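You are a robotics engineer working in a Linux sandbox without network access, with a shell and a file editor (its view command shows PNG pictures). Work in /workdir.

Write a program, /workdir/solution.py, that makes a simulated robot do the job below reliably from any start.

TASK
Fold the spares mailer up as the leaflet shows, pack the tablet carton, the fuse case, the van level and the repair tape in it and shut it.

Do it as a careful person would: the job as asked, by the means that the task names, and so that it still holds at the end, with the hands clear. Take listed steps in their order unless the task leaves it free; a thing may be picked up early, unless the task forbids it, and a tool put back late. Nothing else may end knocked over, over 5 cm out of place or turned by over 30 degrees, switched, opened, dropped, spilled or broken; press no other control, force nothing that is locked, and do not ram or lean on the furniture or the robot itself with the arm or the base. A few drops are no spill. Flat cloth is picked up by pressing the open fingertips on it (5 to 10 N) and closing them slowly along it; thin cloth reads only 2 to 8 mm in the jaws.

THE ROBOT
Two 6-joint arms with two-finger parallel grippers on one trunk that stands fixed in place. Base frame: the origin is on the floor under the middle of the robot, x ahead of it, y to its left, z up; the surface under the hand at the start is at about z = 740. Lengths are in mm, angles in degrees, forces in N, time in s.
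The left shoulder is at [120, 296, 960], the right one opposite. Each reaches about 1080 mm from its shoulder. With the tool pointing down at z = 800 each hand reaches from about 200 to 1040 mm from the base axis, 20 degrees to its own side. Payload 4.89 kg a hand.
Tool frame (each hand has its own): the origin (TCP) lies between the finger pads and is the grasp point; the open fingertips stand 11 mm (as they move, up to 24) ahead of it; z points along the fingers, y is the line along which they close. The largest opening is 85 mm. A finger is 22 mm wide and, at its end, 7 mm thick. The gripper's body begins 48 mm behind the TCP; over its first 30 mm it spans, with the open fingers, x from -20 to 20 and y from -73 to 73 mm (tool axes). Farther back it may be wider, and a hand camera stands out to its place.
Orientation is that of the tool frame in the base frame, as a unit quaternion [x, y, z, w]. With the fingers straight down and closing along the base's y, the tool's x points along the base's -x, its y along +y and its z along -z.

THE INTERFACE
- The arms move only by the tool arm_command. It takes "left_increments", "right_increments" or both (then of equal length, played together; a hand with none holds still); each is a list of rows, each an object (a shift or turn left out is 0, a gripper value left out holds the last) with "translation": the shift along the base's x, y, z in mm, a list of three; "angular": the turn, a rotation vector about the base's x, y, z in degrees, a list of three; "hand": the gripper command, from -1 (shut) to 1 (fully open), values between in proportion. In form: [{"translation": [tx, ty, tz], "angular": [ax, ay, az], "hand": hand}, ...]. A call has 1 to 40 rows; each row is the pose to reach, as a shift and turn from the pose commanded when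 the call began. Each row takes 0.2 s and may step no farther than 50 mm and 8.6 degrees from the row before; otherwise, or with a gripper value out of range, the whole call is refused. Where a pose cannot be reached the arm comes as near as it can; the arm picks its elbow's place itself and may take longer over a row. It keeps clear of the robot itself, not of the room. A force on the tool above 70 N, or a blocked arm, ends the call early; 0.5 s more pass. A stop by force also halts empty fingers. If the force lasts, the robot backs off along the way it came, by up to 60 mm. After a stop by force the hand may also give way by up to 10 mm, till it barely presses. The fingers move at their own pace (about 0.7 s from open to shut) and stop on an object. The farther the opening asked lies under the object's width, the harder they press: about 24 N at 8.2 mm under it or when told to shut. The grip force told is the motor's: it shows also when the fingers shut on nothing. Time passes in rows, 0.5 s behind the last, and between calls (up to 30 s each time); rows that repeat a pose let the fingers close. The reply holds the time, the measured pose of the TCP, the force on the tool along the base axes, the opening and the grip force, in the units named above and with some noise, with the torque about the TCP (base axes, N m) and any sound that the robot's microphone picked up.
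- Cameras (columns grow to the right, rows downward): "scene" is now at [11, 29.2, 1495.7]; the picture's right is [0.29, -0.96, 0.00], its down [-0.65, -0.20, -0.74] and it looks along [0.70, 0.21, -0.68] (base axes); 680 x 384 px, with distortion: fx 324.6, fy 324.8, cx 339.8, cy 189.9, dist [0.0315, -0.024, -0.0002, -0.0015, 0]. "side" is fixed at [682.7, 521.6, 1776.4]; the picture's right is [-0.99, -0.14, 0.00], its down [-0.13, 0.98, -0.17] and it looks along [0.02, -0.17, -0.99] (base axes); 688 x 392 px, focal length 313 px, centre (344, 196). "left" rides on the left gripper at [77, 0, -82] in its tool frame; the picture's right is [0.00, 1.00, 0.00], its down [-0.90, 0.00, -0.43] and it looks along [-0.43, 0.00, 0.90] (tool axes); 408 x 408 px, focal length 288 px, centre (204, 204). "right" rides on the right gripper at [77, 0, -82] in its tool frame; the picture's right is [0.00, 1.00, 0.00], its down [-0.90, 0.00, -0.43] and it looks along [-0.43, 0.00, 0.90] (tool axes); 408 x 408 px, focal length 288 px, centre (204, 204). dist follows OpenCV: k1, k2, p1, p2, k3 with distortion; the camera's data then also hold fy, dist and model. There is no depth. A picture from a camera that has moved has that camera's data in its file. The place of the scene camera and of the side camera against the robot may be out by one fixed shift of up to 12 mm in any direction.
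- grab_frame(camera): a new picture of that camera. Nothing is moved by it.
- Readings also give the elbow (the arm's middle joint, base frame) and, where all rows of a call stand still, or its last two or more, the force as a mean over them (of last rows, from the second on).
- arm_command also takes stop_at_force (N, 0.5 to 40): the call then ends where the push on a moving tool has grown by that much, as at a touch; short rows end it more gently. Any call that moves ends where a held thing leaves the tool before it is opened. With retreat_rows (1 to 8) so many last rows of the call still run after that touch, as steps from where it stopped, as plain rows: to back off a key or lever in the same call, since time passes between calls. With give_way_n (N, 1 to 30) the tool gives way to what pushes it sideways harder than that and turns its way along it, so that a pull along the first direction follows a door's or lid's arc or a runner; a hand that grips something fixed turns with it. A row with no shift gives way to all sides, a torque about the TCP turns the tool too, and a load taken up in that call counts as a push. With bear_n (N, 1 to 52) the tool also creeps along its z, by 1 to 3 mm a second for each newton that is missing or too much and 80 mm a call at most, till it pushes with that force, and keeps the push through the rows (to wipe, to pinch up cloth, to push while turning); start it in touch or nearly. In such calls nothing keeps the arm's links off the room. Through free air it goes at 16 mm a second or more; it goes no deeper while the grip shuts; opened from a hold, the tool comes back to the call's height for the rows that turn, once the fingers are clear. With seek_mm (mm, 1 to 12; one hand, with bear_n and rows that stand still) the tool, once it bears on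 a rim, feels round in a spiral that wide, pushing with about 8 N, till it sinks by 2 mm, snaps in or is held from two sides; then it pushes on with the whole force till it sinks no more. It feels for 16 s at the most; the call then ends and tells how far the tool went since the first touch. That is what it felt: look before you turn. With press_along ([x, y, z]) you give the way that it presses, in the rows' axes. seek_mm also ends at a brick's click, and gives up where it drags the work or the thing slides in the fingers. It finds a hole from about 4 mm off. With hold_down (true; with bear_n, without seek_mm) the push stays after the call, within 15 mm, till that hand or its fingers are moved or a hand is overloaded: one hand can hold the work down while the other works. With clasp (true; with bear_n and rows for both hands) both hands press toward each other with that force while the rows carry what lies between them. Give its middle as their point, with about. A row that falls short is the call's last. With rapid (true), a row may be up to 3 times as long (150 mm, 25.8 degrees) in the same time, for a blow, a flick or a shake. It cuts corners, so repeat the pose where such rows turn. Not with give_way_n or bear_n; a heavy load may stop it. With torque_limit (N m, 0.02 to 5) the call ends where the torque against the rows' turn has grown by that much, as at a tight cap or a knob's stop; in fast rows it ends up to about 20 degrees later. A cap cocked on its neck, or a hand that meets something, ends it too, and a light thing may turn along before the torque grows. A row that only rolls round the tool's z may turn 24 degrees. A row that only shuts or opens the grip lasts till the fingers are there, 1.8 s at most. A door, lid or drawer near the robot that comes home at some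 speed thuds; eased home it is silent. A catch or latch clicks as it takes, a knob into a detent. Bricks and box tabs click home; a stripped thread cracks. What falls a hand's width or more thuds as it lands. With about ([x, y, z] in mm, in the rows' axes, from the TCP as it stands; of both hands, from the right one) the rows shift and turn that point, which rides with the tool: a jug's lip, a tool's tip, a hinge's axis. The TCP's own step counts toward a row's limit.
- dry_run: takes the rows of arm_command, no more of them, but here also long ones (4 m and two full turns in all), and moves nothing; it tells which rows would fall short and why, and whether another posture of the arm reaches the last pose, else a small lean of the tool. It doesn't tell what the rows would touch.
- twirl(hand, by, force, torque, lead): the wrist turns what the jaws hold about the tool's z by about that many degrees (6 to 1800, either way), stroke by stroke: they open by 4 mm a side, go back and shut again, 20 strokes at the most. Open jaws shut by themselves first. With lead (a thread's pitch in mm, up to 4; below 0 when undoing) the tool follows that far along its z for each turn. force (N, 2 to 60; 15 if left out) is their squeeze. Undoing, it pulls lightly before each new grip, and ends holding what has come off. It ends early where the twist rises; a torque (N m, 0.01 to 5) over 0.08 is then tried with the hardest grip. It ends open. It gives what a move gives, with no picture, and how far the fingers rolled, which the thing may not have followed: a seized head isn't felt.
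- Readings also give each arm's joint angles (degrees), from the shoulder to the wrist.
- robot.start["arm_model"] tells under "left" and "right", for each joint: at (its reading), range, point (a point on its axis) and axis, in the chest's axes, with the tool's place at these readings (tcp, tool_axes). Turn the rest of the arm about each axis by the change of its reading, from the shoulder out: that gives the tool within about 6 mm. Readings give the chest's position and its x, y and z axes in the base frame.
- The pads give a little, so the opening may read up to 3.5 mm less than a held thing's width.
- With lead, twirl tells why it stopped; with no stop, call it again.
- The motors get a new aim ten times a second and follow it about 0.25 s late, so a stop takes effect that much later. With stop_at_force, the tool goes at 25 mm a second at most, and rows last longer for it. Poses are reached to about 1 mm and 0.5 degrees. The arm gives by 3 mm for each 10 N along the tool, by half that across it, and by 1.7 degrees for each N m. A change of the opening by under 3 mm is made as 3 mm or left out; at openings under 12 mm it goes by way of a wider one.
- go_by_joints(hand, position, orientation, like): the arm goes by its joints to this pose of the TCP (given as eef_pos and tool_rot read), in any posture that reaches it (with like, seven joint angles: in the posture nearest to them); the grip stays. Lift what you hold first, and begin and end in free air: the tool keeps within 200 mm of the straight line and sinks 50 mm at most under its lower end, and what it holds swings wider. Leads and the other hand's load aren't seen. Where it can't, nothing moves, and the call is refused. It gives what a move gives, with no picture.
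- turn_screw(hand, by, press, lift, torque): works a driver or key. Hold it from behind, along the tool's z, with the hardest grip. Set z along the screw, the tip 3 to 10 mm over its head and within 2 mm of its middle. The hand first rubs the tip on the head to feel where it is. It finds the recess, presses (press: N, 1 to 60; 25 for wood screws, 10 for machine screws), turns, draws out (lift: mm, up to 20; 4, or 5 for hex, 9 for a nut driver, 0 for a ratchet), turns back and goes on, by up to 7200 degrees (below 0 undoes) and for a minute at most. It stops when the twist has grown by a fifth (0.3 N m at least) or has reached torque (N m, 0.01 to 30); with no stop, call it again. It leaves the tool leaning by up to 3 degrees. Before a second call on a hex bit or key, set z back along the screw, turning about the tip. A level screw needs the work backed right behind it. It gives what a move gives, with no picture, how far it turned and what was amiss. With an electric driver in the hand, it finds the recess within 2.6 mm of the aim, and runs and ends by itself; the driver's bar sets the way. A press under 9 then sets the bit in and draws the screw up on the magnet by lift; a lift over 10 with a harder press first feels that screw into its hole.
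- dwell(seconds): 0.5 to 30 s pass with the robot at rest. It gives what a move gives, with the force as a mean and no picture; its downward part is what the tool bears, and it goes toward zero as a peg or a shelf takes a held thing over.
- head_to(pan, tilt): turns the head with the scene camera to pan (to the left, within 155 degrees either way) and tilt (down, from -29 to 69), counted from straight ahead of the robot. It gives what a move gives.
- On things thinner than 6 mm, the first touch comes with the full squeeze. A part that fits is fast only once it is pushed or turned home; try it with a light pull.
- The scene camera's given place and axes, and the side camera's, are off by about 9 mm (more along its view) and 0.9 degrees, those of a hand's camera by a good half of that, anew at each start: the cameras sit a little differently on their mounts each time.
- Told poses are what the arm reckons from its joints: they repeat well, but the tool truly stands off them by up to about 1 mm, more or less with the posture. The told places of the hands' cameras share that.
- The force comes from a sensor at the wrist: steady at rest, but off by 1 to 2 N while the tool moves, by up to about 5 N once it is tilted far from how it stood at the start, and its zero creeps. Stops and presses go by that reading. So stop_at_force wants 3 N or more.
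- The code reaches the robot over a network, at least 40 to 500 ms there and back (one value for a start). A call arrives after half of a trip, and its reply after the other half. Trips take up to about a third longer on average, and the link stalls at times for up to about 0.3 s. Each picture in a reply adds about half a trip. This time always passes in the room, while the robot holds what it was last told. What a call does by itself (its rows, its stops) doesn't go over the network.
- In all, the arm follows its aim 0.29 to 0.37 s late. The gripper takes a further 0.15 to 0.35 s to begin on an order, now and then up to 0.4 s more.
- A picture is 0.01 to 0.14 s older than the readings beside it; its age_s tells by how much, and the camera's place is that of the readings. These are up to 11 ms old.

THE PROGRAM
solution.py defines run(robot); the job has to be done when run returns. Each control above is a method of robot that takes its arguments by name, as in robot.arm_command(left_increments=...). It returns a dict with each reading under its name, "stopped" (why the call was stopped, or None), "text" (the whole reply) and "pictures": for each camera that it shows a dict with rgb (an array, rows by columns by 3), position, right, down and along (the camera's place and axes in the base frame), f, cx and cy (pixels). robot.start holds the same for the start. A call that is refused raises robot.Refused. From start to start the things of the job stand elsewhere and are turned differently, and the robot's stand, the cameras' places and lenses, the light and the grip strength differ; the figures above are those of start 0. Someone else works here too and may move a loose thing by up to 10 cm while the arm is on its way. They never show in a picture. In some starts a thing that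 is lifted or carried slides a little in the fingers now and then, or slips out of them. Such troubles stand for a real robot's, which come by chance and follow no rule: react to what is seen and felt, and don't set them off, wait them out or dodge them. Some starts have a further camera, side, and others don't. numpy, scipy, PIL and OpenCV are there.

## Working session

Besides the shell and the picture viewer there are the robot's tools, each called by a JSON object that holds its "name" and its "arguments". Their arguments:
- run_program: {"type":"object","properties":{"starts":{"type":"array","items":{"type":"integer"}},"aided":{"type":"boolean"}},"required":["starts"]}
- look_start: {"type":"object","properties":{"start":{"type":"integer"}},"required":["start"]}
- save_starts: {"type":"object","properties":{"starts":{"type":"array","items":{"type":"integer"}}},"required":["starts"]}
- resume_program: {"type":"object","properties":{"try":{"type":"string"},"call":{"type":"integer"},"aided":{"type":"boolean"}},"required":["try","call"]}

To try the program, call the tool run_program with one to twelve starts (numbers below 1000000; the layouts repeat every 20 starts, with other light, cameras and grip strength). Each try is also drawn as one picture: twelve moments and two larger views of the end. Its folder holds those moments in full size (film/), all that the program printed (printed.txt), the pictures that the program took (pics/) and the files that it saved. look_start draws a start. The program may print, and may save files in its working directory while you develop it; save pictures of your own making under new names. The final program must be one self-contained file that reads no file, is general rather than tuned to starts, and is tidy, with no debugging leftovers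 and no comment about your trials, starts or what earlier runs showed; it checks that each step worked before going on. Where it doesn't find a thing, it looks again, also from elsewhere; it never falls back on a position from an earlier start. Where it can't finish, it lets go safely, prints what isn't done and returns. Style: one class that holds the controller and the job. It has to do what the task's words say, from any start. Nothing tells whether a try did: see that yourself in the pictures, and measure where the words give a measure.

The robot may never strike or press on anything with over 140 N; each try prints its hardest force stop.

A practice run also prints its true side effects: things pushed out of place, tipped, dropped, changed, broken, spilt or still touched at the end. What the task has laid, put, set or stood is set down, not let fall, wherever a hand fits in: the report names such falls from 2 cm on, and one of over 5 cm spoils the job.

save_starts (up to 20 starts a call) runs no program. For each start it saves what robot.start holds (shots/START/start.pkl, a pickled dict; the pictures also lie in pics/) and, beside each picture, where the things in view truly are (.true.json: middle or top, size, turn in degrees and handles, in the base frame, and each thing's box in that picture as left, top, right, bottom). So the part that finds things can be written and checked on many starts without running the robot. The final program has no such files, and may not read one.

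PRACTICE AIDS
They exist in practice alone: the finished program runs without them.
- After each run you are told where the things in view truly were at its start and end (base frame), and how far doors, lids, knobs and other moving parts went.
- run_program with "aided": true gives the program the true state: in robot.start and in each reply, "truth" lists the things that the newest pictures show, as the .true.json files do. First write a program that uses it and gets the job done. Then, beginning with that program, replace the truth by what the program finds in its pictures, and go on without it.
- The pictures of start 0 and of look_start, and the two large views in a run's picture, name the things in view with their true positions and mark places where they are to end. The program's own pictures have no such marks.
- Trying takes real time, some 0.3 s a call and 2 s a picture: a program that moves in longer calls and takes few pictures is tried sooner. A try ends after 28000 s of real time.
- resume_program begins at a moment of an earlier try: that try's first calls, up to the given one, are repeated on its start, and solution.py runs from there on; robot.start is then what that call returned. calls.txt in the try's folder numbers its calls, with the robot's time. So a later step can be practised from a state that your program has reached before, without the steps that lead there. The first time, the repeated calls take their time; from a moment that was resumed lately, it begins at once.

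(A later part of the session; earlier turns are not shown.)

```bash
cd /workdir; cat src/d_items.py src/dev.py
```

```text
    # ------------------------------------------------------------------ handling the things

    def crowding(self, name, hand, pose):
        """By how much the fingers, a low camera and the arm come too near to other things in this pose."""
        fingers = [pose.p + pose.R @ (x, way * (pose.gap / 2 + 7), z) for way in (-1, 1) for x, z in ((-8, 15), (8, 15), (8, -15))]
        camera = pose.p + pose.R @ CAMERA
        return (max(0, 16 - self.clearance(fingers, name)) + max(0, 40 - self.elbow_room(hand, pose))
                + max(0, min(35 - self.clearance(camera, name), TABLE + 50 - camera[2])))

    def plan_grasp(self, name, hand, packing=False):
        """The plainest grasp of a thing within the hand's reach, or None.

        For packing, the jaws span the thing's width and the hand leans, so that it will clear the lid.
        """
        centre, yaw = self.items[name]
        length, width, height = ITEMS[name]
        home, is_round = homeward(hand, centre), length == width
        ways = (product((0, 2), (20, 14), (0,)) if packing else product(range(4), (0, 12, 22, 30, 37, 43), (0, 1)))
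        grasps = []
        for (quarter, tilt, off_centre), skew in product(ways, (0, -10, 10, -20, 20, -30, 30)):
            along, span = (width, length) if quarter % 2 else (length, width)
            square = (home if is_round else yaw) + 90 * quarter
            gap = span if is_round else (span + 22 * abs(sind(skew))) / cosd(skew)
            if gap > 69 or abs(wrap(square + skew - home)) > 105 or (is_round and off_centre):
                continue
            out = heading(square + skew)
            rotation = axes(-out * sind(tilt) - UP * cosd(tilt), out)
            tips = centre + heading(square) * off_centre * (along / 2 - 17) + UP * max(height - 12, 4 + 11 * sind(tilt))
            pose = Pose(tips - rotation[:, 2] * finger_length(span), rotation, min(OPEN, gap + 26))
            if min(spare_reach(hand, shifted(pose, UP * rise)) for rise in (0, 40)) > 7:
                cost = (abs(tilt - 20 * packing) + (0.1 if is_round else 1.5) * abs(skew)
                        + 6 * off_centre + 30 * (quarter % 2) + 8 * self.crowding(name, hand, pose))
                grasps.append(Grasp(cost, pose, span))
        return min(grasps, key=lambda grasp: grasp.cost, default=None)

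    def holds(self, hand):
        """Whether the part-shut jaws press on a thing."""
        return self.readings[hand + "_grasp_force"] > 2.5

    def check_hold(self, name, hand):
        if not self.holds(hand):
            raise RuntimeError(f"the {name} slipped out")

    def draw_nearer(self, name):
        """Drags a far thing toward an arm, with the fingertips on its top.  Tells whether an arm could."""
        (centre, yaw), (length, width, height) = self.items[name], ITEMS[name]
        nearer = self.nearer_hand(name)
        for (lean, stroke), hand in product(((48, 55), (48, 30), (55, 30)), (nearer, HAND[-SIDE[nearer]])):
            home = heading(homeward(hand, centre))
            spot = -home * 12
            if stroke < 55:
                # At the end of the arm's reach: toward the nearest corner, but not so near that the thing would tip.
                corner = turn(UP, yaw) @ (np.sign(home @ turn(UP, yaw)) * vec(length / 2 - 4, width / 2 - 4, 0))
                spot = (home * length / 2 if length == width else corner) - home * 9
            touch = fingertip_on(hand, centre + UP * height + spot, lean)
            camera = [touch.p + touch.R @ CAMERA + home * along for along in (0, 35, 70)]
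            if 1 < spare_reach(hand, touch) < 160 and self.elbow_room(hand, touch) > 20 and self.clearance(camera, name) > 25:
                self.park(HAND[-SIDE[hand]])
                self.rub(hand, touch, lambda pose: shifted(pose, home * stroke, pace=5.0), 4)
                self.look_at_item(name, hand)
                return True
        return False

    def pick(self, name, hand, packing=False):
        """Takes a thing that has just been looked at, and lifts it off the table.  Returns the grasp."""
        missed = False
        for _ in range(5):
            planned, grasp = self.items[name][0], self.plan_grasp(name, hand, packing)
            if not grasp:
                raise RuntimeError(f"the {name} is out of reach")
            near = drawn_back(shifted(grasp.pose, UP * 26), 12)
            self.park(HAND[-SIDE[hand]])
            self.travel(hand, drawn_back(near, 50))
            self.go(hand, near)
            # From so near, the fingers may hide its outline: a look from above then has to do.
            missed = not self.sight(name, self.look(hand)) and not missed
            if missed:
                self.look_at_item(name, hand)
            elif np.linalg.norm(self.items[name][0] - planned) < 8:
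                break
        else:
            raise RuntimeError(f"the {name} does not lie still")
        pose = shifted(grasp.pose, self.items[name][0] - planned, pace=SLOW)
        if self.go(hand, pose, stop_at_force=8):
            raise RuntimeError(f"a finger met something beside the {name}")
        self.jaws(hand, grasp.span - (7 if name == "repair tape" else 9))
        self.go(hand, shifted(self.aim[hand], UP * 30, pace=SLOW))
        if not self.holds(hand) or (packing and self.opening(hand) > grasp.span + 5):
            self.go(hand, shifted(self.aim[hand], -UP * 28, pace=SLOW), stop_at_force=4)
            raise RuntimeError(f"the {name} was not gripped")
        return grasp._replace(pose=pose)

    def haul(self, name, hand, goal):
        """Carries a thing to a pose: as low as it is held, but over any card in the way, the arm over the leaflet."""
        start = self.aim[hand]
        card = self.world(0, 0, 0) + np.vstack(
            [EDGES[name][0] @ R.T + p for name, (R, p) in folded(self.angles).items()]) @ turn(UP, self.yaw).T
        near = cKDTree(np.linspace(start.p, goal.p, 30)[:, :2]).query(card[:, :2])[0] < 100
        height = max(start.p[2], goal.p[2], card[near, 2].max(initial=0) + 45)
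        for extra in range(0, 101, 20):
            way = [shifted(pose, UP * (height + extra - pose.p[2]), pace=35.0) for pose in (start, goal)]
            if min(self.elbow_room(hand, row) for row in self.rows(hand, way) if row.p[2] > height + extra - 1) > 25:
                break
        self.go(hand, *way, goal)
        self.check_hold(name, hand)

    def set_down(self, name, hand, goal, play, *way):
        """Lowers a thing along a way until it rests at `goal`, and lets go of it."""
        self.check_hold(name, hand)
        self.go(hand, *way, shifted(goal, UP * 5, pace=SLOW), shifted(goal, -UP * 9, pace=3.0), stop_at_force=4)
        self.check_hold(name, hand)
        if self.aim[hand].p[2] > goal.p[2] + 12:
            raise RuntimeError(f"something is in the way of the {name}")
        self.jaws(hand, self.opening(hand) + play)
        self.go(hand, shifted(self.aim[hand], UP * 30, pace=SLOW), drawn_back(shifted(self.aim[hand], UP * 45), 55, pace=FAST))

    def put_back(self, name, hand, grasp):
        """Returns a thing that is still in the hand to where it was taken from."""
        if self.holds(hand):
            home = grasp.pose._replace(gap=None)
            self.go(hand, shifted(self.aim[hand], UP * 20, pace=SLOW))
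            self.haul(name, hand, shifted(home, UP * 30))
            self.set_down(name, hand, home, 20)

    def work_ground(self):
        """Points of the table that the blank and the hands need at the place of work."""
        lanes = [(side * x, y, 0) for side in HAND for x in (190, 250, 310, 370) for y in (-50, 20, 90)]
        return self.workplace + np.vstack([BLANK, lanes]) @ turn(UP, WORK_YAW).T

    def within_reach(self, points, side, margin=0):
        """Which points the hand of this side reaches with ease, its arm passing wide of the mailer's lid."""
        out = points[..., :2] - ARM_AXIS[HAND[side]]
        lid = (self.workplace + heading(WORK_YAW + 90) * LID_PLANE)[:2] - ARM_AXIS[HAND[side]]
        reach = np.linalg.norm(out, axis=-1)
        passing = np.linalg.norm(lid - out * np.clip(out @ lid / reach ** 2, 0, 1)[..., None], axis=-1)
        aside = side * (points - self.workplace) @ heading(WORK_YAW)
        return np.min([reach - 425, 885 - reach, passing - 160, aside], axis=0) > margin

    def plan_move(self, name, hand):
        """Where this hand had best put a thing, to be out of the way and ready for packing: the cost and the spot."""
        grasp = self.plan_grasp(name, hand)
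        spots = np.array([(x, y, TABLE) for x in range(250, 900, 10) for y in range(-500, 700, 10)])
        room, off_route = (cKDTree(ground[:, :2]).query(spots[:, :2])[0] for ground in (
            np.vstack([self.work_ground(), swept([(self.origin, self.yaw)])]), swept(self.route())))
        apart, leaflet, inside = self.gaps(spots, name).min(0), self.fixtures.query(spots[:, :2])[0], self.inside_table(spots)
        # Until the blank has been fetched, the left side is kept for it.
        handy = np.any([self.within_reach(spots, side, 15) for side in (HAND if self.angles["front"] else (1,))], axis=0)
        usable = (room > 58) & (apart > 52) & (leaflet > 80) & (inside > 45)
        costs = (np.maximum(0, 90 - np.minimum(room, off_route)) + 4 * np.maximum(0, 58 - off_route) + 100 * ~handy
                 + 1.5 * np.maximum(0, 75 - apart) + np.maximum(0, 140 - leaflet) + np.maximum(0, 90 - inside)
                 + 0.05 * np.linalg.norm(spots - self.workplace, axis=1)
                 + 15 * (np.linalg.norm(spots[:, :2] - ARM_AXIS[HAND[-SIDE[hand]]], axis=1) < 900))
        for cost, spot in sorted(zip(costs[usable], spots[usable]), key=lambda option: option[0]) if grasp else ():
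            goal = self.placing(name, hand, grasp, spot)
            if spare_reach(hand, goal) > 30 and self.crowding(name, hand, goal) < 3:
                return grasp.cost + cost, hand, spot
        return np.inf, hand, None

    def placing(self, name, hand, grasp, spot):
        """The pose that sets a thing down on a spot, with the hand turned toward its arm."""
        centre = self.items[name][0]
        turned = swung(grasp.pose, centre, UP, homeward(hand, spot) - bearing(grasp.pose.R[:, 0]))
        return shifted(turned, spot - centre)

    def set_aside(self, name):
        """Moves a thing to a free spot, with the hand that does that best."""
        self.look_at_item(name, self.nearer_hand(name))
        for _ in range(6):
            cost, hand, spot = min(self.plan_move(name, hand) for hand in SIDE)
            if cost < 160 or not self.draw_nearer(name):
                break
        if spot is None:
            raise RuntimeError(f"there is no way to move the {name}")
        grasp = self.pick(name, hand)
        goal = self.placing(name, hand, grasp, spot)._replace(gap=None)
        try:
            self.haul(name, hand, shifted(goal, UP * 30))
            self.set_down(name, hand, goal, 20)
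        except RuntimeError:
            self.put_back(name, hand, grasp)
            raise
        self.items[name] = (spot, self.items[name][1] + bearing(goal.R[:, 0]) - bearing(grasp.pose.R[:, 0]))
        self.park(hand)

    def clear_way(self, way):
        """Sets aside what the blank would run into, on this way or at the place of work.  Tells whether it did."""
        gaps = [self.gaps(points)[1:].min(1) for points in (swept([(self.origin, self.yaw)]), swept(way), self.work_ground())]
        crowding = [name for name, now, passing, working in zip(self.items, *gaps) if passing < min(8, now - 3) or working < 18]
        for name in crowding:
            self.insist(self.set_aside, name)
        return bool(crowding)

    def side_of(self, name):
        return 1 if self.local(self.items[name][0])[0] > 0 else -1

    def handy(self, name):
        """Whether a thing lies where the hand of its side can take it for packing."""
        side = self.side_of(name)
        grasp = self.plan_grasp(name, HAND[side], packing=True)
        return self.within_reach(self.items[name][0], side) and grasp and grasp.cost < 150

    def bring_nearer(self):
        for name in sorted(self.items, key=lambda name: np.linalg.norm(self.items[name][0] - self.workplace)):
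            if not self.handy(name):
                self.insist(self.set_aside, name)

    def carry_in(self, name, side):
        """Takes a thing from the table and sets it down in its place in the mailer."""
        hand = HAND[side]
        self.look_at_item(name, hand)
        if not self.handy(name):
            self.set_aside(name)
            raise RuntimeError(f"the {name} had to be moved first")
        if self.side_of(name) != side:
            raise RuntimeError(f"the {name} lies on the other side now")
        grasp = self.pick(name, hand, packing=True)
        centre = self.items[name][0]
        facing = swung(grasp.pose, centre, UP, self.yaw - 90 - bearing(grasp.pose.R[:, 0]), gap=None)
        goal = shifted(facing, self.world(*STOWAGE[name]) - centre)
        above = shifted(goal, self.along(0, -14, 74 - STOWAGE[name][2]), pace=35.0)
        try:
            if self.local(centre)[1] > 140:
                self.haul(name, hand, shifted(grasp.pose, self.world(side * 245, 140, 30) - centre, gap=None))
            self.haul(name, hand, shifted(facing, self.world(side * 245, -10, 30) - centre))
            self.go(hand, shifted(self.aim[hand], UP * 44, pace=BRISK), above, above)
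            self.set_down(name, hand, goal, 7, shifted(goal, UP * 25, pace=SLOW))
        except RuntimeError:
            self.put_back(name, hand, grasp)
            raise

    def stow(self, name):
        """Puts a thing in the mailer; if it comes to lie askew there, the fingertips draw it to its place."""
        side = self.side_of(name)
        self.park(HAND[-side])
        self.locate(side, self.top_view(side))
        if self.place_in_mailer(name) is None:
            self.carry_in(name, side)
        for _ in range(5):
            self.locate(side, self.top_view(side))
            place = self.place_in_mailer(name)
            if place is None:
                raise RuntimeError(f"the {name} does not show in the mailer")
            astray = STOWAGE[name][:2] - place
            if (abs(astray) < (8, 13)).all():
                return
            touch = self.tip((*place, 15), (place[0] / 250, 0.3 + place[1] / 150, -1), (0, -1, 0))
            self.rub(HAND[side], touch, lambda pose: shifted(pose, self.along(*astray, 0), pace=5.0), 4, doubt=60)

    def pack(self):
        for name in ITEMS:
            self.insist(self.stow, name, tries=6)
            del self.items[name]



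# ---------------------------------------------------------------- development wrapper
import builtins, json, inspect, time
np.set_printoptions(suppress=True,precision=1)
LOG=[]; MOCK=False; DBG=None
def print(*a):
    LOG.append(' '.join(str(x) for x in a))
    if MOCK: builtins.print(*a)
    else: open('log.txt','w').write('\n'.join(LOG)+'\n')
NAMES={'front wall':'front','back wall':'back','tuck flap':'tuck','left lid wing':'left wing','right lid wing':'right wing'}
class Spy:
    def __init__(s,robot):
        s._r=robot; s.start=robot.start; s.Refused=robot.Refused; s.tr={}; s.n=0; s.fresh={}; s.take(robot.start)
    def take(s,o):
        if o.get('truth'): s.fresh={}
        for t in o.get('truth',[]) or []:
            n=t['name'].replace('spares mailer ',''); n=NAMES.get(n,n)
            if 'centre' in t and n in list(ITEMS)+['spares mailer'] and n in s.tr and not MOCK:
                d=vec(*t['centre'])-s.tr[n]['centre']
                if n in ITEMS and np.linalg.norm(d)>15 and t['centre'][2]<752 and s.tr[n]['centre'][2]<752: print('   MOVED',s.n,n,d)
            s.tr[n]=t; s.fresh[n]=t
    def __getattr__(s,name):
        f=getattr(s._r,name)
        def call(**kw):
            o=f(**kw); s.take(o); s.n+=1
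            if o.get('stopped') and not MOCK and 'as much as' not in o['stopped']: print('   STOP',s.n,o['stopped'][:110],where())
            for l in o.get('text','').split('\n'):
                if any(w in l for w in ('short','sound','click','thud','heard')): print('   TEXT',s.n,l[:200],where())
            return o
        return call
def where(): return '/'.join([f.function for f in inspect.stack() if f.function not in('where','call','move','go','insist','<module>','<genexpr>','<listcomp>','f','run','jaws')][:2])
def short(n): return ''.join(w[0] for w in n.split()) if ' ' in n else n
class Dev(MailerJob):
    def __init__(s,robot):
        super().__init__(Spy(robot)); s.shots=[]; s.aided=bool(robot.start.get('truth'))
    def picture(s,camera):
        shot=super().picture(camera)
        if not MOCK:
            s.shots.append(dict(n=s.robot.n,camera=camera,truth=dict(s.robot.fresh),alltruth=dict(s.robot.tr),origin=s.origin,yaw=s.yaw,angles=dict(s.angles),items=dict(s.items),mounts=s.mount_errors.copy(),table=[s.corner,s.edge,s.inward,s.depth,s.workplace],readings={k:v for k,v in s.readings.items() if k not in('pictures','truth','arm_model','text')},caller=[f.function for f in inspect.stack()[1:7]]))
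            json.dump(s.shots,open('shots.json','w'),default=lambda o:np.asarray(o).tolist())
        return shot
    def tag(s): return f"{s.robot.n} t{s.readings['t']:.0f}"
    def hands(s): return ' | '+' '.join(f"{h[0].upper()} {np.round(s.readings[h+'_wrist_force'])} {s.opening(h)}" for h in('left','right'))
    def state(s):
        m=s.robot.tr.get('spares mailer')
        if not m or s.origin is None: return ''
        return 'off %s %.1f tilt %s '%(s.local(vec(*m['centre']))[:2],wrap(m['yaw']-s.yaw),m['tilt'])+' '.join(f"{short(k)}={t['now']:.0f}" for k,t in s.robot.fresh.items() if 'now' in t and abs(t['now'])>2 and abs(t['now']-s.angles[k])>2.5)
    def note(s,tag,*cams):
        if s.aided and not MOCK:
            for c in cams: s.picture(c)
        print(s.tag(),tag,s.state() if cams else '',s.hands())
    def best_fit(s,*a):
        r=super().best_fit(*a); s.fits.append('%.2f'%r[0]); return r
    def track(s,shot,*a):
        s.fits=[]; o=s.origin; r=super().track(shot,*a)
        print(s.tag(),'track',s.shots[-1]['camera'][0],r,'/'.join(s.fits),'moved %.0f'%np.linalg.norm(s.origin-o),s.state()); return r
    def crease_angle(s,name,*a):
        r=super().crease_angle(name,*a); print('      crease',name,r,'true',s.robot.fresh.get(name,{}).get('now')); return r
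    def sight(s,name,shot):
        r=super().sight(name,shot); t=s.robot.tr.get(name)
        print(s.tag(),'sight',short(name),r,*([(s.items[name][0]-t['centre'])[:2],round(wrap(s.items[name][1]-t['yaw'],180))] if t else [s.items[name][0][:2]])); return r
    def place_in_mailer(s,name):
        r=super().place_in_mailer(name); t=s.robot.tr.get(name)
        if r is not None: print(s.tag(),'in',short(name),r,*([s.local(vec(*t['centre'])),'yaw',round(wrap(t['yaw']-s.yaw-90,180)),'tilt',t['tilt']] if t else []))
        return r
    def refine_edge(s,shot):
        c=s.corner; super().refine_edge(shot); print('table',c,bearing(s.edge),s.depth,'edge shift %.0f'%((s.corner-c)@s.inward),'now %.0f'%(s.corner@s.inward),'work',s.workplace,'mounts',s.mount_errors)
def after(name,*cams):
    def f(s,*a,**k):
        try: return getattr(MailerJob,name)(s,*a,**k)
        finally: s.note(name+str([x if isinstance(x,(str,int)) else round(float(x)) for x in a if np.isscalar(x)]),*cams)
    setattr(Dev,name,f)
for n in('twist','slide','pick','set_down','pinch','draw_nearer'): after(n)
for n in('fetch_blank','latch_side_wall','wait'): after(n,'scene')
def run(robot):
    import pickle
    class J(Dev):
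        def survey(j):
            super().survey(); pickle.dump(dict(corner=j.corner,edge=j.edge,inward=j.inward,depth=j.depth,fixtures=j.fixtures.data,workplace=j.workplace),open('survey.pkl','wb'))
    j=J(robot); j.run(); j.note('end','scene')
```

```bash
cd /workdir; cat src/e_fold.py
```

```text
    # ------------------------------------------------------------------ bringing the blank into reach

    def rub(self, hand, touch, stroke, force, doubt=6):
        """Presses the fingertips on something, which may be `doubt` higher than thought, and moves them.

        `stroke` gives their last pose from their first.
        """
        self.travel(hand, shifted(touch, UP * (doubt + 54)))
        self.go(hand, shifted(touch, UP * (doubt + 19)), shifted(touch, UP * doubt, pace=SLOW))
        if not self.go(hand, shifted(touch, -UP * 8, pace=3.0), stop_at_force=4):
            raise RuntimeError("the fingertips met nothing")
        start = self.aim[hand]
        self.go(hand, *[start] * 3, *[stroke(start)] * 2, bear_n=force, press_along=[0, 0, -1])
        self.go(hand, shifted(self.aim[hand], UP * 20, pace=SLOW))

    def twist(self, angle):
        """Turns the blank on the table, with a fingertip on each end of a back ear's crease."""
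        options = []
        for side in HAND:
            pivot = self.world(side * 95, 86, CARD)
            home = homeward("left", pivot)
            azimuth = home + wrap(self.yaw + angle / 2 - home, 180) - angle / 2
            touch = Pose(pivot + UP * finger_length(52), axes(-UP, heading(azimuth)), 52.0)
            way = [(pivot + turn(UP, part) @ (self.origin - pivot), self.yaw + part) for part in np.linspace(0, angle, 6)[1:]]
            merit = (min(30, self.clearance(swept(way))) + 3 * min(0, self.inside_table([way[-1][0], pivot]).min() - 60)
                     + 10 * min(0, spare_reach("left", touch) - 10) - 0.02 * np.linalg.norm(way[-1][0] - self.workplace))
            options.append((merit, touch, way))
        _, touch, way = max(options, key=lambda option: option[0])
        if not self.clear_way(way):
            self.rub("left", touch, lambda pose: swung(pose, pose.p, UP, angle / 0.9, pace=8.0), 24)
            self.origin, self.yaw = way[-1]

    def slide(self, shift):
        """Slides the blank on the table, by 80 mm at the most.  It follows about half of a fingertip's stroke."""
        shift = unit(shift) * min(np.linalg.norm(shift), 80 if shift @ self.inward < 10 else 40)
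        way = [(self.origin + shift * part, self.yaw) for part in np.linspace(0, 1, 6)[1:]]
        if not self.clear_way(way):
            spot = self.world(0, -56.5, CARD) + self.inward * (100 if shift @ self.inward < 10 else 50)
            self.rub("left", fingertip_on("left", spot, 30), lambda pose: shifted(pose, shift / 0.54, pace=6.0), 6)
            self.origin, self.yaw = way[-1]

    def line_up(self):
        """Turns and slides the blank until its front wall stands out over the table's edge and its way is clear."""
        def room(shift):
            return min(spare_reach("left", shifted(pose, shift)) for pose in self.front_approach(FRONT_PITCH, OPEN, FRONT_SHOVE))

        square = bearing(self.edge) - 180
        least, most = np.clip(-175 - square, -27, 10), np.clip(-100 - square, 20, 40)
        for _ in range(14):
            skew = wrap(self.yaw - square)
            overhang = (self.corner - self.world(*FRONT_GRIP)) @ self.inward
            if not least <= skew <= most:
                self.twist(np.clip(np.clip(skew, least + 10, most - 15) - skew, -45, 45))
            elif not 0 < overhang < 30 or room(np.zeros(3)) < 6:
                shifts = [self.inward * (overhang - 12) + self.edge * aside for aside in range(-300, 301, 5)]
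                self.slide(min(shifts, key=lambda shift: np.linalg.norm(shift) + 20 * max(0, 18 - room(shift))))
            elif not self.clear_way(self.route()):
                return
            self.find_blank()
        raise RuntimeError("the blank would not come to the table's edge")

    def front_pose(self, angle, gap=SHUT, pace=FAST):
        """The pose of the left hand on the front wall, which it takes from its free edge."""
        radial = vec(0, -cosd(angle), sind(angle))
        return self.tip(FRONT_GRIP + radial * 24, -radial, (1, 0, 0), gap, pace)

    def front_approach(self, angle, gap, shove):
        """The way to the front wall, low enough for a finger to pass under its edge, and up again as the jaws shut."""
        low = shifted(self.front_pose(angle, gap, 15.0), self.along(0, shove, -4))
        return [drawn_back(low, 45, pace=FAST), low, *[low._replace(gap=60.0)] * 3, shifted(low, UP * 10, gap=30.0, pace=5.0)]

    def turn_front_wall(self, first, last, step, lift=0.0):
        angles = np.linspace(first, last, int(np.ceil(abs(last - first) / step)) + 1)
        path = [self.front_pose(first, pace=SLOW), *map(self.front_pose, angles[1:])]
        self.go("left", *[shifted(pose, UP * lift) for pose in path])
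        self.angles["front"] = last
        self.check_pinch("left", "front wall")

    def route(self):
        """Places for the blank, held by its front wall, on the clearest of a few ways to the place of work."""
        start, end = self.world(*FRONT_GRIP), self.workplace + turn(UP, WORK_YAW) @ FRONT_GRIP
        swing, t = wrap(WORK_YAW - self.yaw), np.linspace(0, 1, 13)[1:]
        ways = [[(start + (end - start) * a - self.inward * bow * np.sin(np.pi * a) - turn(UP, angle) @ FRONT_GRIP, angle)
                 for a, angle in zip(t ** (1 / lag), self.yaw + swing * t ** lag)]
                for bow in (0, 25) for lag in (1, 1.4, 0.7, 2, 0.5)]
        return max(ways, key=lambda way: min(40, self.clearance(swept(way))))

    def fetch_blank(self):
        """The left hand folds the front wall up, draws the blank by it to the place of work and creases it."""
        self.find_blank()
        if self.angles["front"]:
            self.angles["front"] = self.crease_angle("front", 0, 100)
        angle, gap, shove = max(60.0, self.angles["front"]), 70.0, 0.0
        if self.angles["front"] < 34:
            self.line_up()
            angle, gap, shove = FRONT_PITCH, OPEN, np.interp(self.angles["front"], (0, FRONT_PITCH), (FRONT_SHOVE, 0))
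        approach = self.front_approach(angle, gap, shove)
        self.travel("left", approach[0])
        self.go("left", *approach)
        self.origin = self.world(0, shove, 0)
        self.pinch("left", "front wall")
        self.turn_front_wall(angle, 90.0, 4, lift=6.0)
        path = [shifted(self.aim["left"], UP * 6, pace=SLOW)]
        for self.origin, self.yaw in self.route():
            path.append(shifted(self.front_pose(90, pace=35.0), UP * 12))
        self.go("left", *path, path[-1])
        self.check_pinch("left", "front wall")
        # Held far past square for a while, the wall will stay standing.
        self.turn_front_wall(90.0, 141.0, 6)
        self.wait(16)
        self.turn_front_wall(141.0, 90.0, 3)

    # ------------------------------------------------------------------ folding the tray

    def fold_ear(self, side, end):
        """Sweeps a front (`end` -1) or back (+1) ear well past square, so that it stays in."""
        def at(angle):
            reach = np.interp(angle, (40, 100, 150), (35, 31, 35))
            x = 95 + reach * cosd(angle) + 6.5 * sind(angle)
            y = 56.5 - reach * sind(angle) + 12.5 * cosd(angle)
            skew = np.interp(angle, (50, 140), (0, 32)) * (end > 0)
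            return self.tip((side * x, end * y, 15), (-side * cosd(skew), sind(skew), -1), (0, -1, 0), pace=BRISK)

        hand, ear = HAND[side], f"{HAND[side]} {'back' if end > 0 else 'front'} ear"
        self.locate(side)
        for _ in range(3):
            if self.angles[ear]:
                self.angles[ear] = max(1.0, self.crease_angle(ear, 0, 110))
                if self.angles[ear] > 60:
                    return
            start = self.leaning(side, (side * 130, end * 84, 15), 45, pace=BRISK)
            sweep = [at(angle) for angle in np.linspace(0, 162, 19)]
            self.go(hand, self.leaning(side, (side * 175, 0, 110), 40), self.leaning(side, (side * 170, end * 50, 60), 45),
                    shifted(start, self.along(side * 38, 0, 14), pace=FAST), start, *sweep)
            self.wait(4)
            self.go(hand, *sweep[-3:6:-2], self.leaning(side, (side * 165, end * 20, 60), 45), self.lookout(side)._replace(gap=SHUT))
            self.angles[ear] = 84.0
            self.locate(side)
        raise RuntimeError(f"the {ear} will not stay in")

    def pinch_front_wall(self, side, gap, lean, height):
        if not self.pinches(HAND[side]):
            self.locate(side)
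            grip = self.leaning(side, (side * 20, -57.5, height), lean, gap, SLOW, x=(side, 0, 0))
            self.go(HAND[side], *[drawn_back(grip, back, pace=FAST) for back in (110, 55, 55)], grip)
            self.pinch(HAND[side], "front wall")
            self.angles["front"] = 90.0

    def back_pose(self, angle, gap=SHUT, back=0.0, pace=BRISK):
        """The pose of the left hand on the end of the back wall, which it takes across the ear."""
        radial = vec(0, cosd(angle), sind(angle))
        z = vec(sind(70), 0, 0) - radial * cosd(70)
        return self.tip(vec(-76, 56.5, 1.5) + 26 * radial - z * back, z, radial, gap, pace)

    def tipped(self, pose, side, angle, foot=220.0):
        """Where a pose gets to when the mailer is tipped so that this side rises."""
        return swung(pose, self.world(-side * foot, 0, 0), self.along(0, -side, 0), angle)

    def raise_back_wall(self):
        """The right hand tips the blank by its front wall; the left takes the back wall up and keeps hold of it."""
        def lifted(pose, tip, sag):
            return self.tipped(swung(pose, self.world(0, -56.5, 1.5), self.along(-1, 0, 0), sag), -1, tip)

        if not self.pinches("right"):
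            self.pinch_front_wall(1, 56.0, 25, 22)
            self.locate(-1)
        level, first = self.aim["right"]._replace(pace=SLOW), self.angles["back"]
        beside = lifted(self.back_pose(first, 44.0, back=95, pace=FAST), 15, 4)
        tips = np.linspace(13.5, 0, 10)
        try:
            self.move({"right": [self.tipped(level, -1, 15)],
                       "left": [self.leaning(-1, (-200, 20, 200), 45, x=(0, 1, 1)), shifted(beside, UP * 40), beside]})
            self.check_pinch("right", "front wall")
            self.go("left", lifted(self.back_pose(first, 44.0), 15, 4))
            self.pinch("left", "back wall")
            self.angles["back"] = 90.0
            self.go("left", *[lifted(self.back_pose(angle), 15, 4 - angle / 22.5) for angle in np.linspace(first + 4, 90, 22)])
            self.check_pinch("right", "front wall")
            self.move({"right": [self.tipped(level._replace(pace=FAST), -1, tip) for tip in tips],
                       "left": [lifted(self.back_pose(90), tip, 0) for tip in tips]})
        except RuntimeError:
            if self.pinches("right"):
                self.back_off("left")
                self.go("right", level)
            elif self.pinches("left"):
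                self.back_off("right")
                self.go("left", shifted(self.aim["left"], -UP * 50, pace=SLOW), stop_at_force=5)
            raise
        self.check_pinch("left", "back wall")
        self.let_go(1)
        self.angles["front"] = 86.0

    def retake_back_wall(self):
        """The left hand takes hold again of a back wall that has sprung part of the way down."""
        angle = self.angles["back"]
        beside = self.back_pose(angle, 60.0, back=95, pace=FAST)
        self.go("left", self.leaning(-1, (-230, 0, 160), 45, x=(0, 0, 1)), beside, beside, self.back_pose(angle, 60.0))
        self.pinch("left", "back wall")
        self.go("left", *map(self.back_pose, np.linspace(angle, 90, 10)))
        self.angles["back"] = 90.0

    def side_wall_path(self, side):
        """Raises a side flap from below and rolls its inner wall over, between the fingers."""
        path = []
        for angle in np.linspace(22, 90, 10):
            clear = np.interp(angle, (20, 45, 90), (21, 15, 9.5))
            x, z = vec(98.2, 1.5) + 102 * vec(cosd(angle), sind(angle)) + clear * vec(sind(angle), -cosd(angle))
            path.append(self.leaning(side, (side * x, 0, z), np.interp(angle, (50, 90), (45, 30)), pace=BRISK))
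        for bend in np.linspace(12, 150, 13):
            lean = np.interp(bend, (0, 50, 110, 150), (30, 18, 13, 3))
            finger = (vec(97.2, 59.6) + 6.8 * vec(-sind(bend / 2), cosd(bend / 2))
                      + np.interp(bend, (110, 150), (37, 46)) * vec(-sind(bend), cosd(bend))
                      + np.interp(bend, (0, 40), (10, 4)) * vec(cosd(bend), sind(bend)))
            behind = np.interp(bend, (0, 30, 90, 130, 150), (100, 114, 112, 104, 102))
            gap = np.clip((behind - finger[0]) / cosd(lean) - 3, 0, OPEN)
            x, z = (finger + (gap / 2 + 3) * vec(cosd(lean), -sind(lean))
                    - (finger_length(SHUT) - finger_length(gap)) * vec(sind(lean), cosd(lean)))
            path.append(self.leaning(side, (side * x, 0, z), lean, gap, SLOW))
        return path

    def wall_pose(self, side, gap, height):
        """The pose of a hand astride a side wall, its outer finger just outside."""
        return self.leaning(side, (side * (100.5 - max(gap, 10) / 2), 0, height), 0, gap, SLOW)

    def set_side_wall(self, side, *angles):
        parts = ("outer wall", "wall top", "inner wall", "front ear", "back ear")
        self.angles.update({f"{HAND[side]} {part}": angle for part, angle in zip(parts, (*angles, 90.0, 90.0))})

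    def latch_side_wall(self, side):
        """Squeezes a side wall's layers together and pushes its tabs into their slots.  Tells whether both clicked."""
        def steps(*stages):
            self.go(hand, *[self.wall_pose(side, gap, height) for gap, height, rows in stages for _ in range(rows)])

        hand = HAND[side]
        steps((26, 22, 2))
        for lift in (0, 1.5, 3):
            steps((26, 12, 3), (19, 13.5 + lift, 3), (13, 14.5 + lift, 3), (SHUT, 15 + lift, 3))
            if self.opening(hand) < 10.8:
                break
        if 7.5 < self.opening(hand) < 10.8:
            # The inner layer only goes down if the pads can slide on the outer one, so the grip is eased to 18 N.
            eased = self.opening(hand) * (1 - 18 / max(18, self.readings[hand + "_grasp_force"]))
            steps((eased, 15, 4), (eased, 9, 1), (eased, 3, 1), (eased, -3, 4), (eased, 8, 2), (SHUT, 8, 4))
            if self.clicks < 2:
                # The tabs have only caught in their slots: the fingertips press them home by the wall's top.
                steps((20, 14, 3), (20, 72, 1), (SHUT, 72, 4), (SHUT, 62, 1), (SHUT, 57, 1), (SHUT, 52, 3), (SHUT, 80, 1))
        return self.clicks >= 2

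    def roll_side_wall(self, side):
        """The other hand, which grips a wall, tips the mailer so that this one gets under the flap and rolls it up."""
        hand, other = HAND[side], HAND[-side]
        self.check_pinch(other, "mailer")
        level = self.aim[other]._replace(pace=SLOW)
        tipped = self.tipped(level, side, 6.5) if side > 0 else self.tipped(level, side, 8.3, foot=99.0)
        beside = self.leaning(side, (side * 245, 0, 11), 45, pace=SLOW)
        try:
            self.move({other: [tipped], hand: [shifted(beside, UP * rise, pace=FAST) for rise in (110, 25)] + [beside] * 2})
            self.check_pinch(other, "mailer")
            self.go(hand, *[self.leaning(side, (side * x, 0, z), 45, pace=SLOW) for x, z in ((205, 11), (202, 18))])
        finally:
            if self.pinches(other):
                self.go(other, shifted(level, -UP * 1.5))
        self.go(hand, *self.side_wall_path(side))

    def retake_side_wall(self, side):
        """Gets astride a side wall that has sprung half open, and rolls it up again."""
        self.locate(side)
        path = self.side_wall_path(side)[-6:]
        rise = [swung(path[0], self.world(side * 98.2, 0, 1.5), self.along(0, side, 0), angle) for angle in (40, 30, 20, 10)]
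        self.go(HAND[side], *[drawn_back(rise[0], 70, pace=FAST)] * 3, rise[0]._replace(pace=BRISK), *rise, *path)

    def fold_side_wall(self, side):
        """Folds a side wall over its ears and latches it, while the other hand holds the mailer."""
        if self.angles[HAND[side] + " outer wall"]:
            self.retake_side_wall(side)
        else:
            self.fold_ear(side, 1)
            self.clicks = 0
            self.roll_side_wall(side)
            # So it will stand if it is let go before it has latched.
            self.set_side_wall(side, 51.0, 54.0, 60.0)
        for tries_left in (2, 1, 0):
            if self.latch_side_wall(side):
                break
            if not tries_left:
                raise RuntimeError(f"the {HAND[side]} wall did not latch")
            self.let_go(side)
            self.retake_side_wall(side)
        self.set_side_wall(side, 90.0, 81.0, 99.0)

    def fold_front(self):
        self.fetch_blank()
        self.fold_ear(1, -1)
        self.park("right")
        self.let_go(-1)
        self.angles["front"] = 86.0

    def fold_left_ear(self):
        self.pinch_front_wall(1, 56.0, 25, 22)
        self.fold_ear(-1, -1)

    def fold_right_side(self):
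        if self.angles["back"]:
            self.locate(-1, shapes=[{"back": angle} for angle in (0, 20, 40, 56, 80)])
            self.angles["back"] = self.crease_angle("back", max(0, self.angles["back"] - 16), self.angles["back"] + 16)
        if self.angles["back"] >= 40:
            self.retake_back_wall()
        else:
            self.raise_back_wall()
        self.fold_side_wall(1)
        self.let_go(-1)

    def fold_left_side(self):
        if not self.pinches("right"):
            self.locate(1)
            self.go("right", self.wall_pose(1, 30.0, 90)._replace(pace=FAST), self.wall_pose(1, 30.0, 20), self.wall_pose(1, SHUT, 20))
            self.pinch("right", "right wall")
        self.fold_side_wall(-1)
        self.let_go(1)
        self.let_go(-1)
        self.angles["front"] = 90.0

    def fold(self):
        self.insist(self.fold_front)
        self.bring_nearer()
        for step in (self.fold_left_ear, self.fold_right_side, self.fold_left_side):
            self.insist(step)
```

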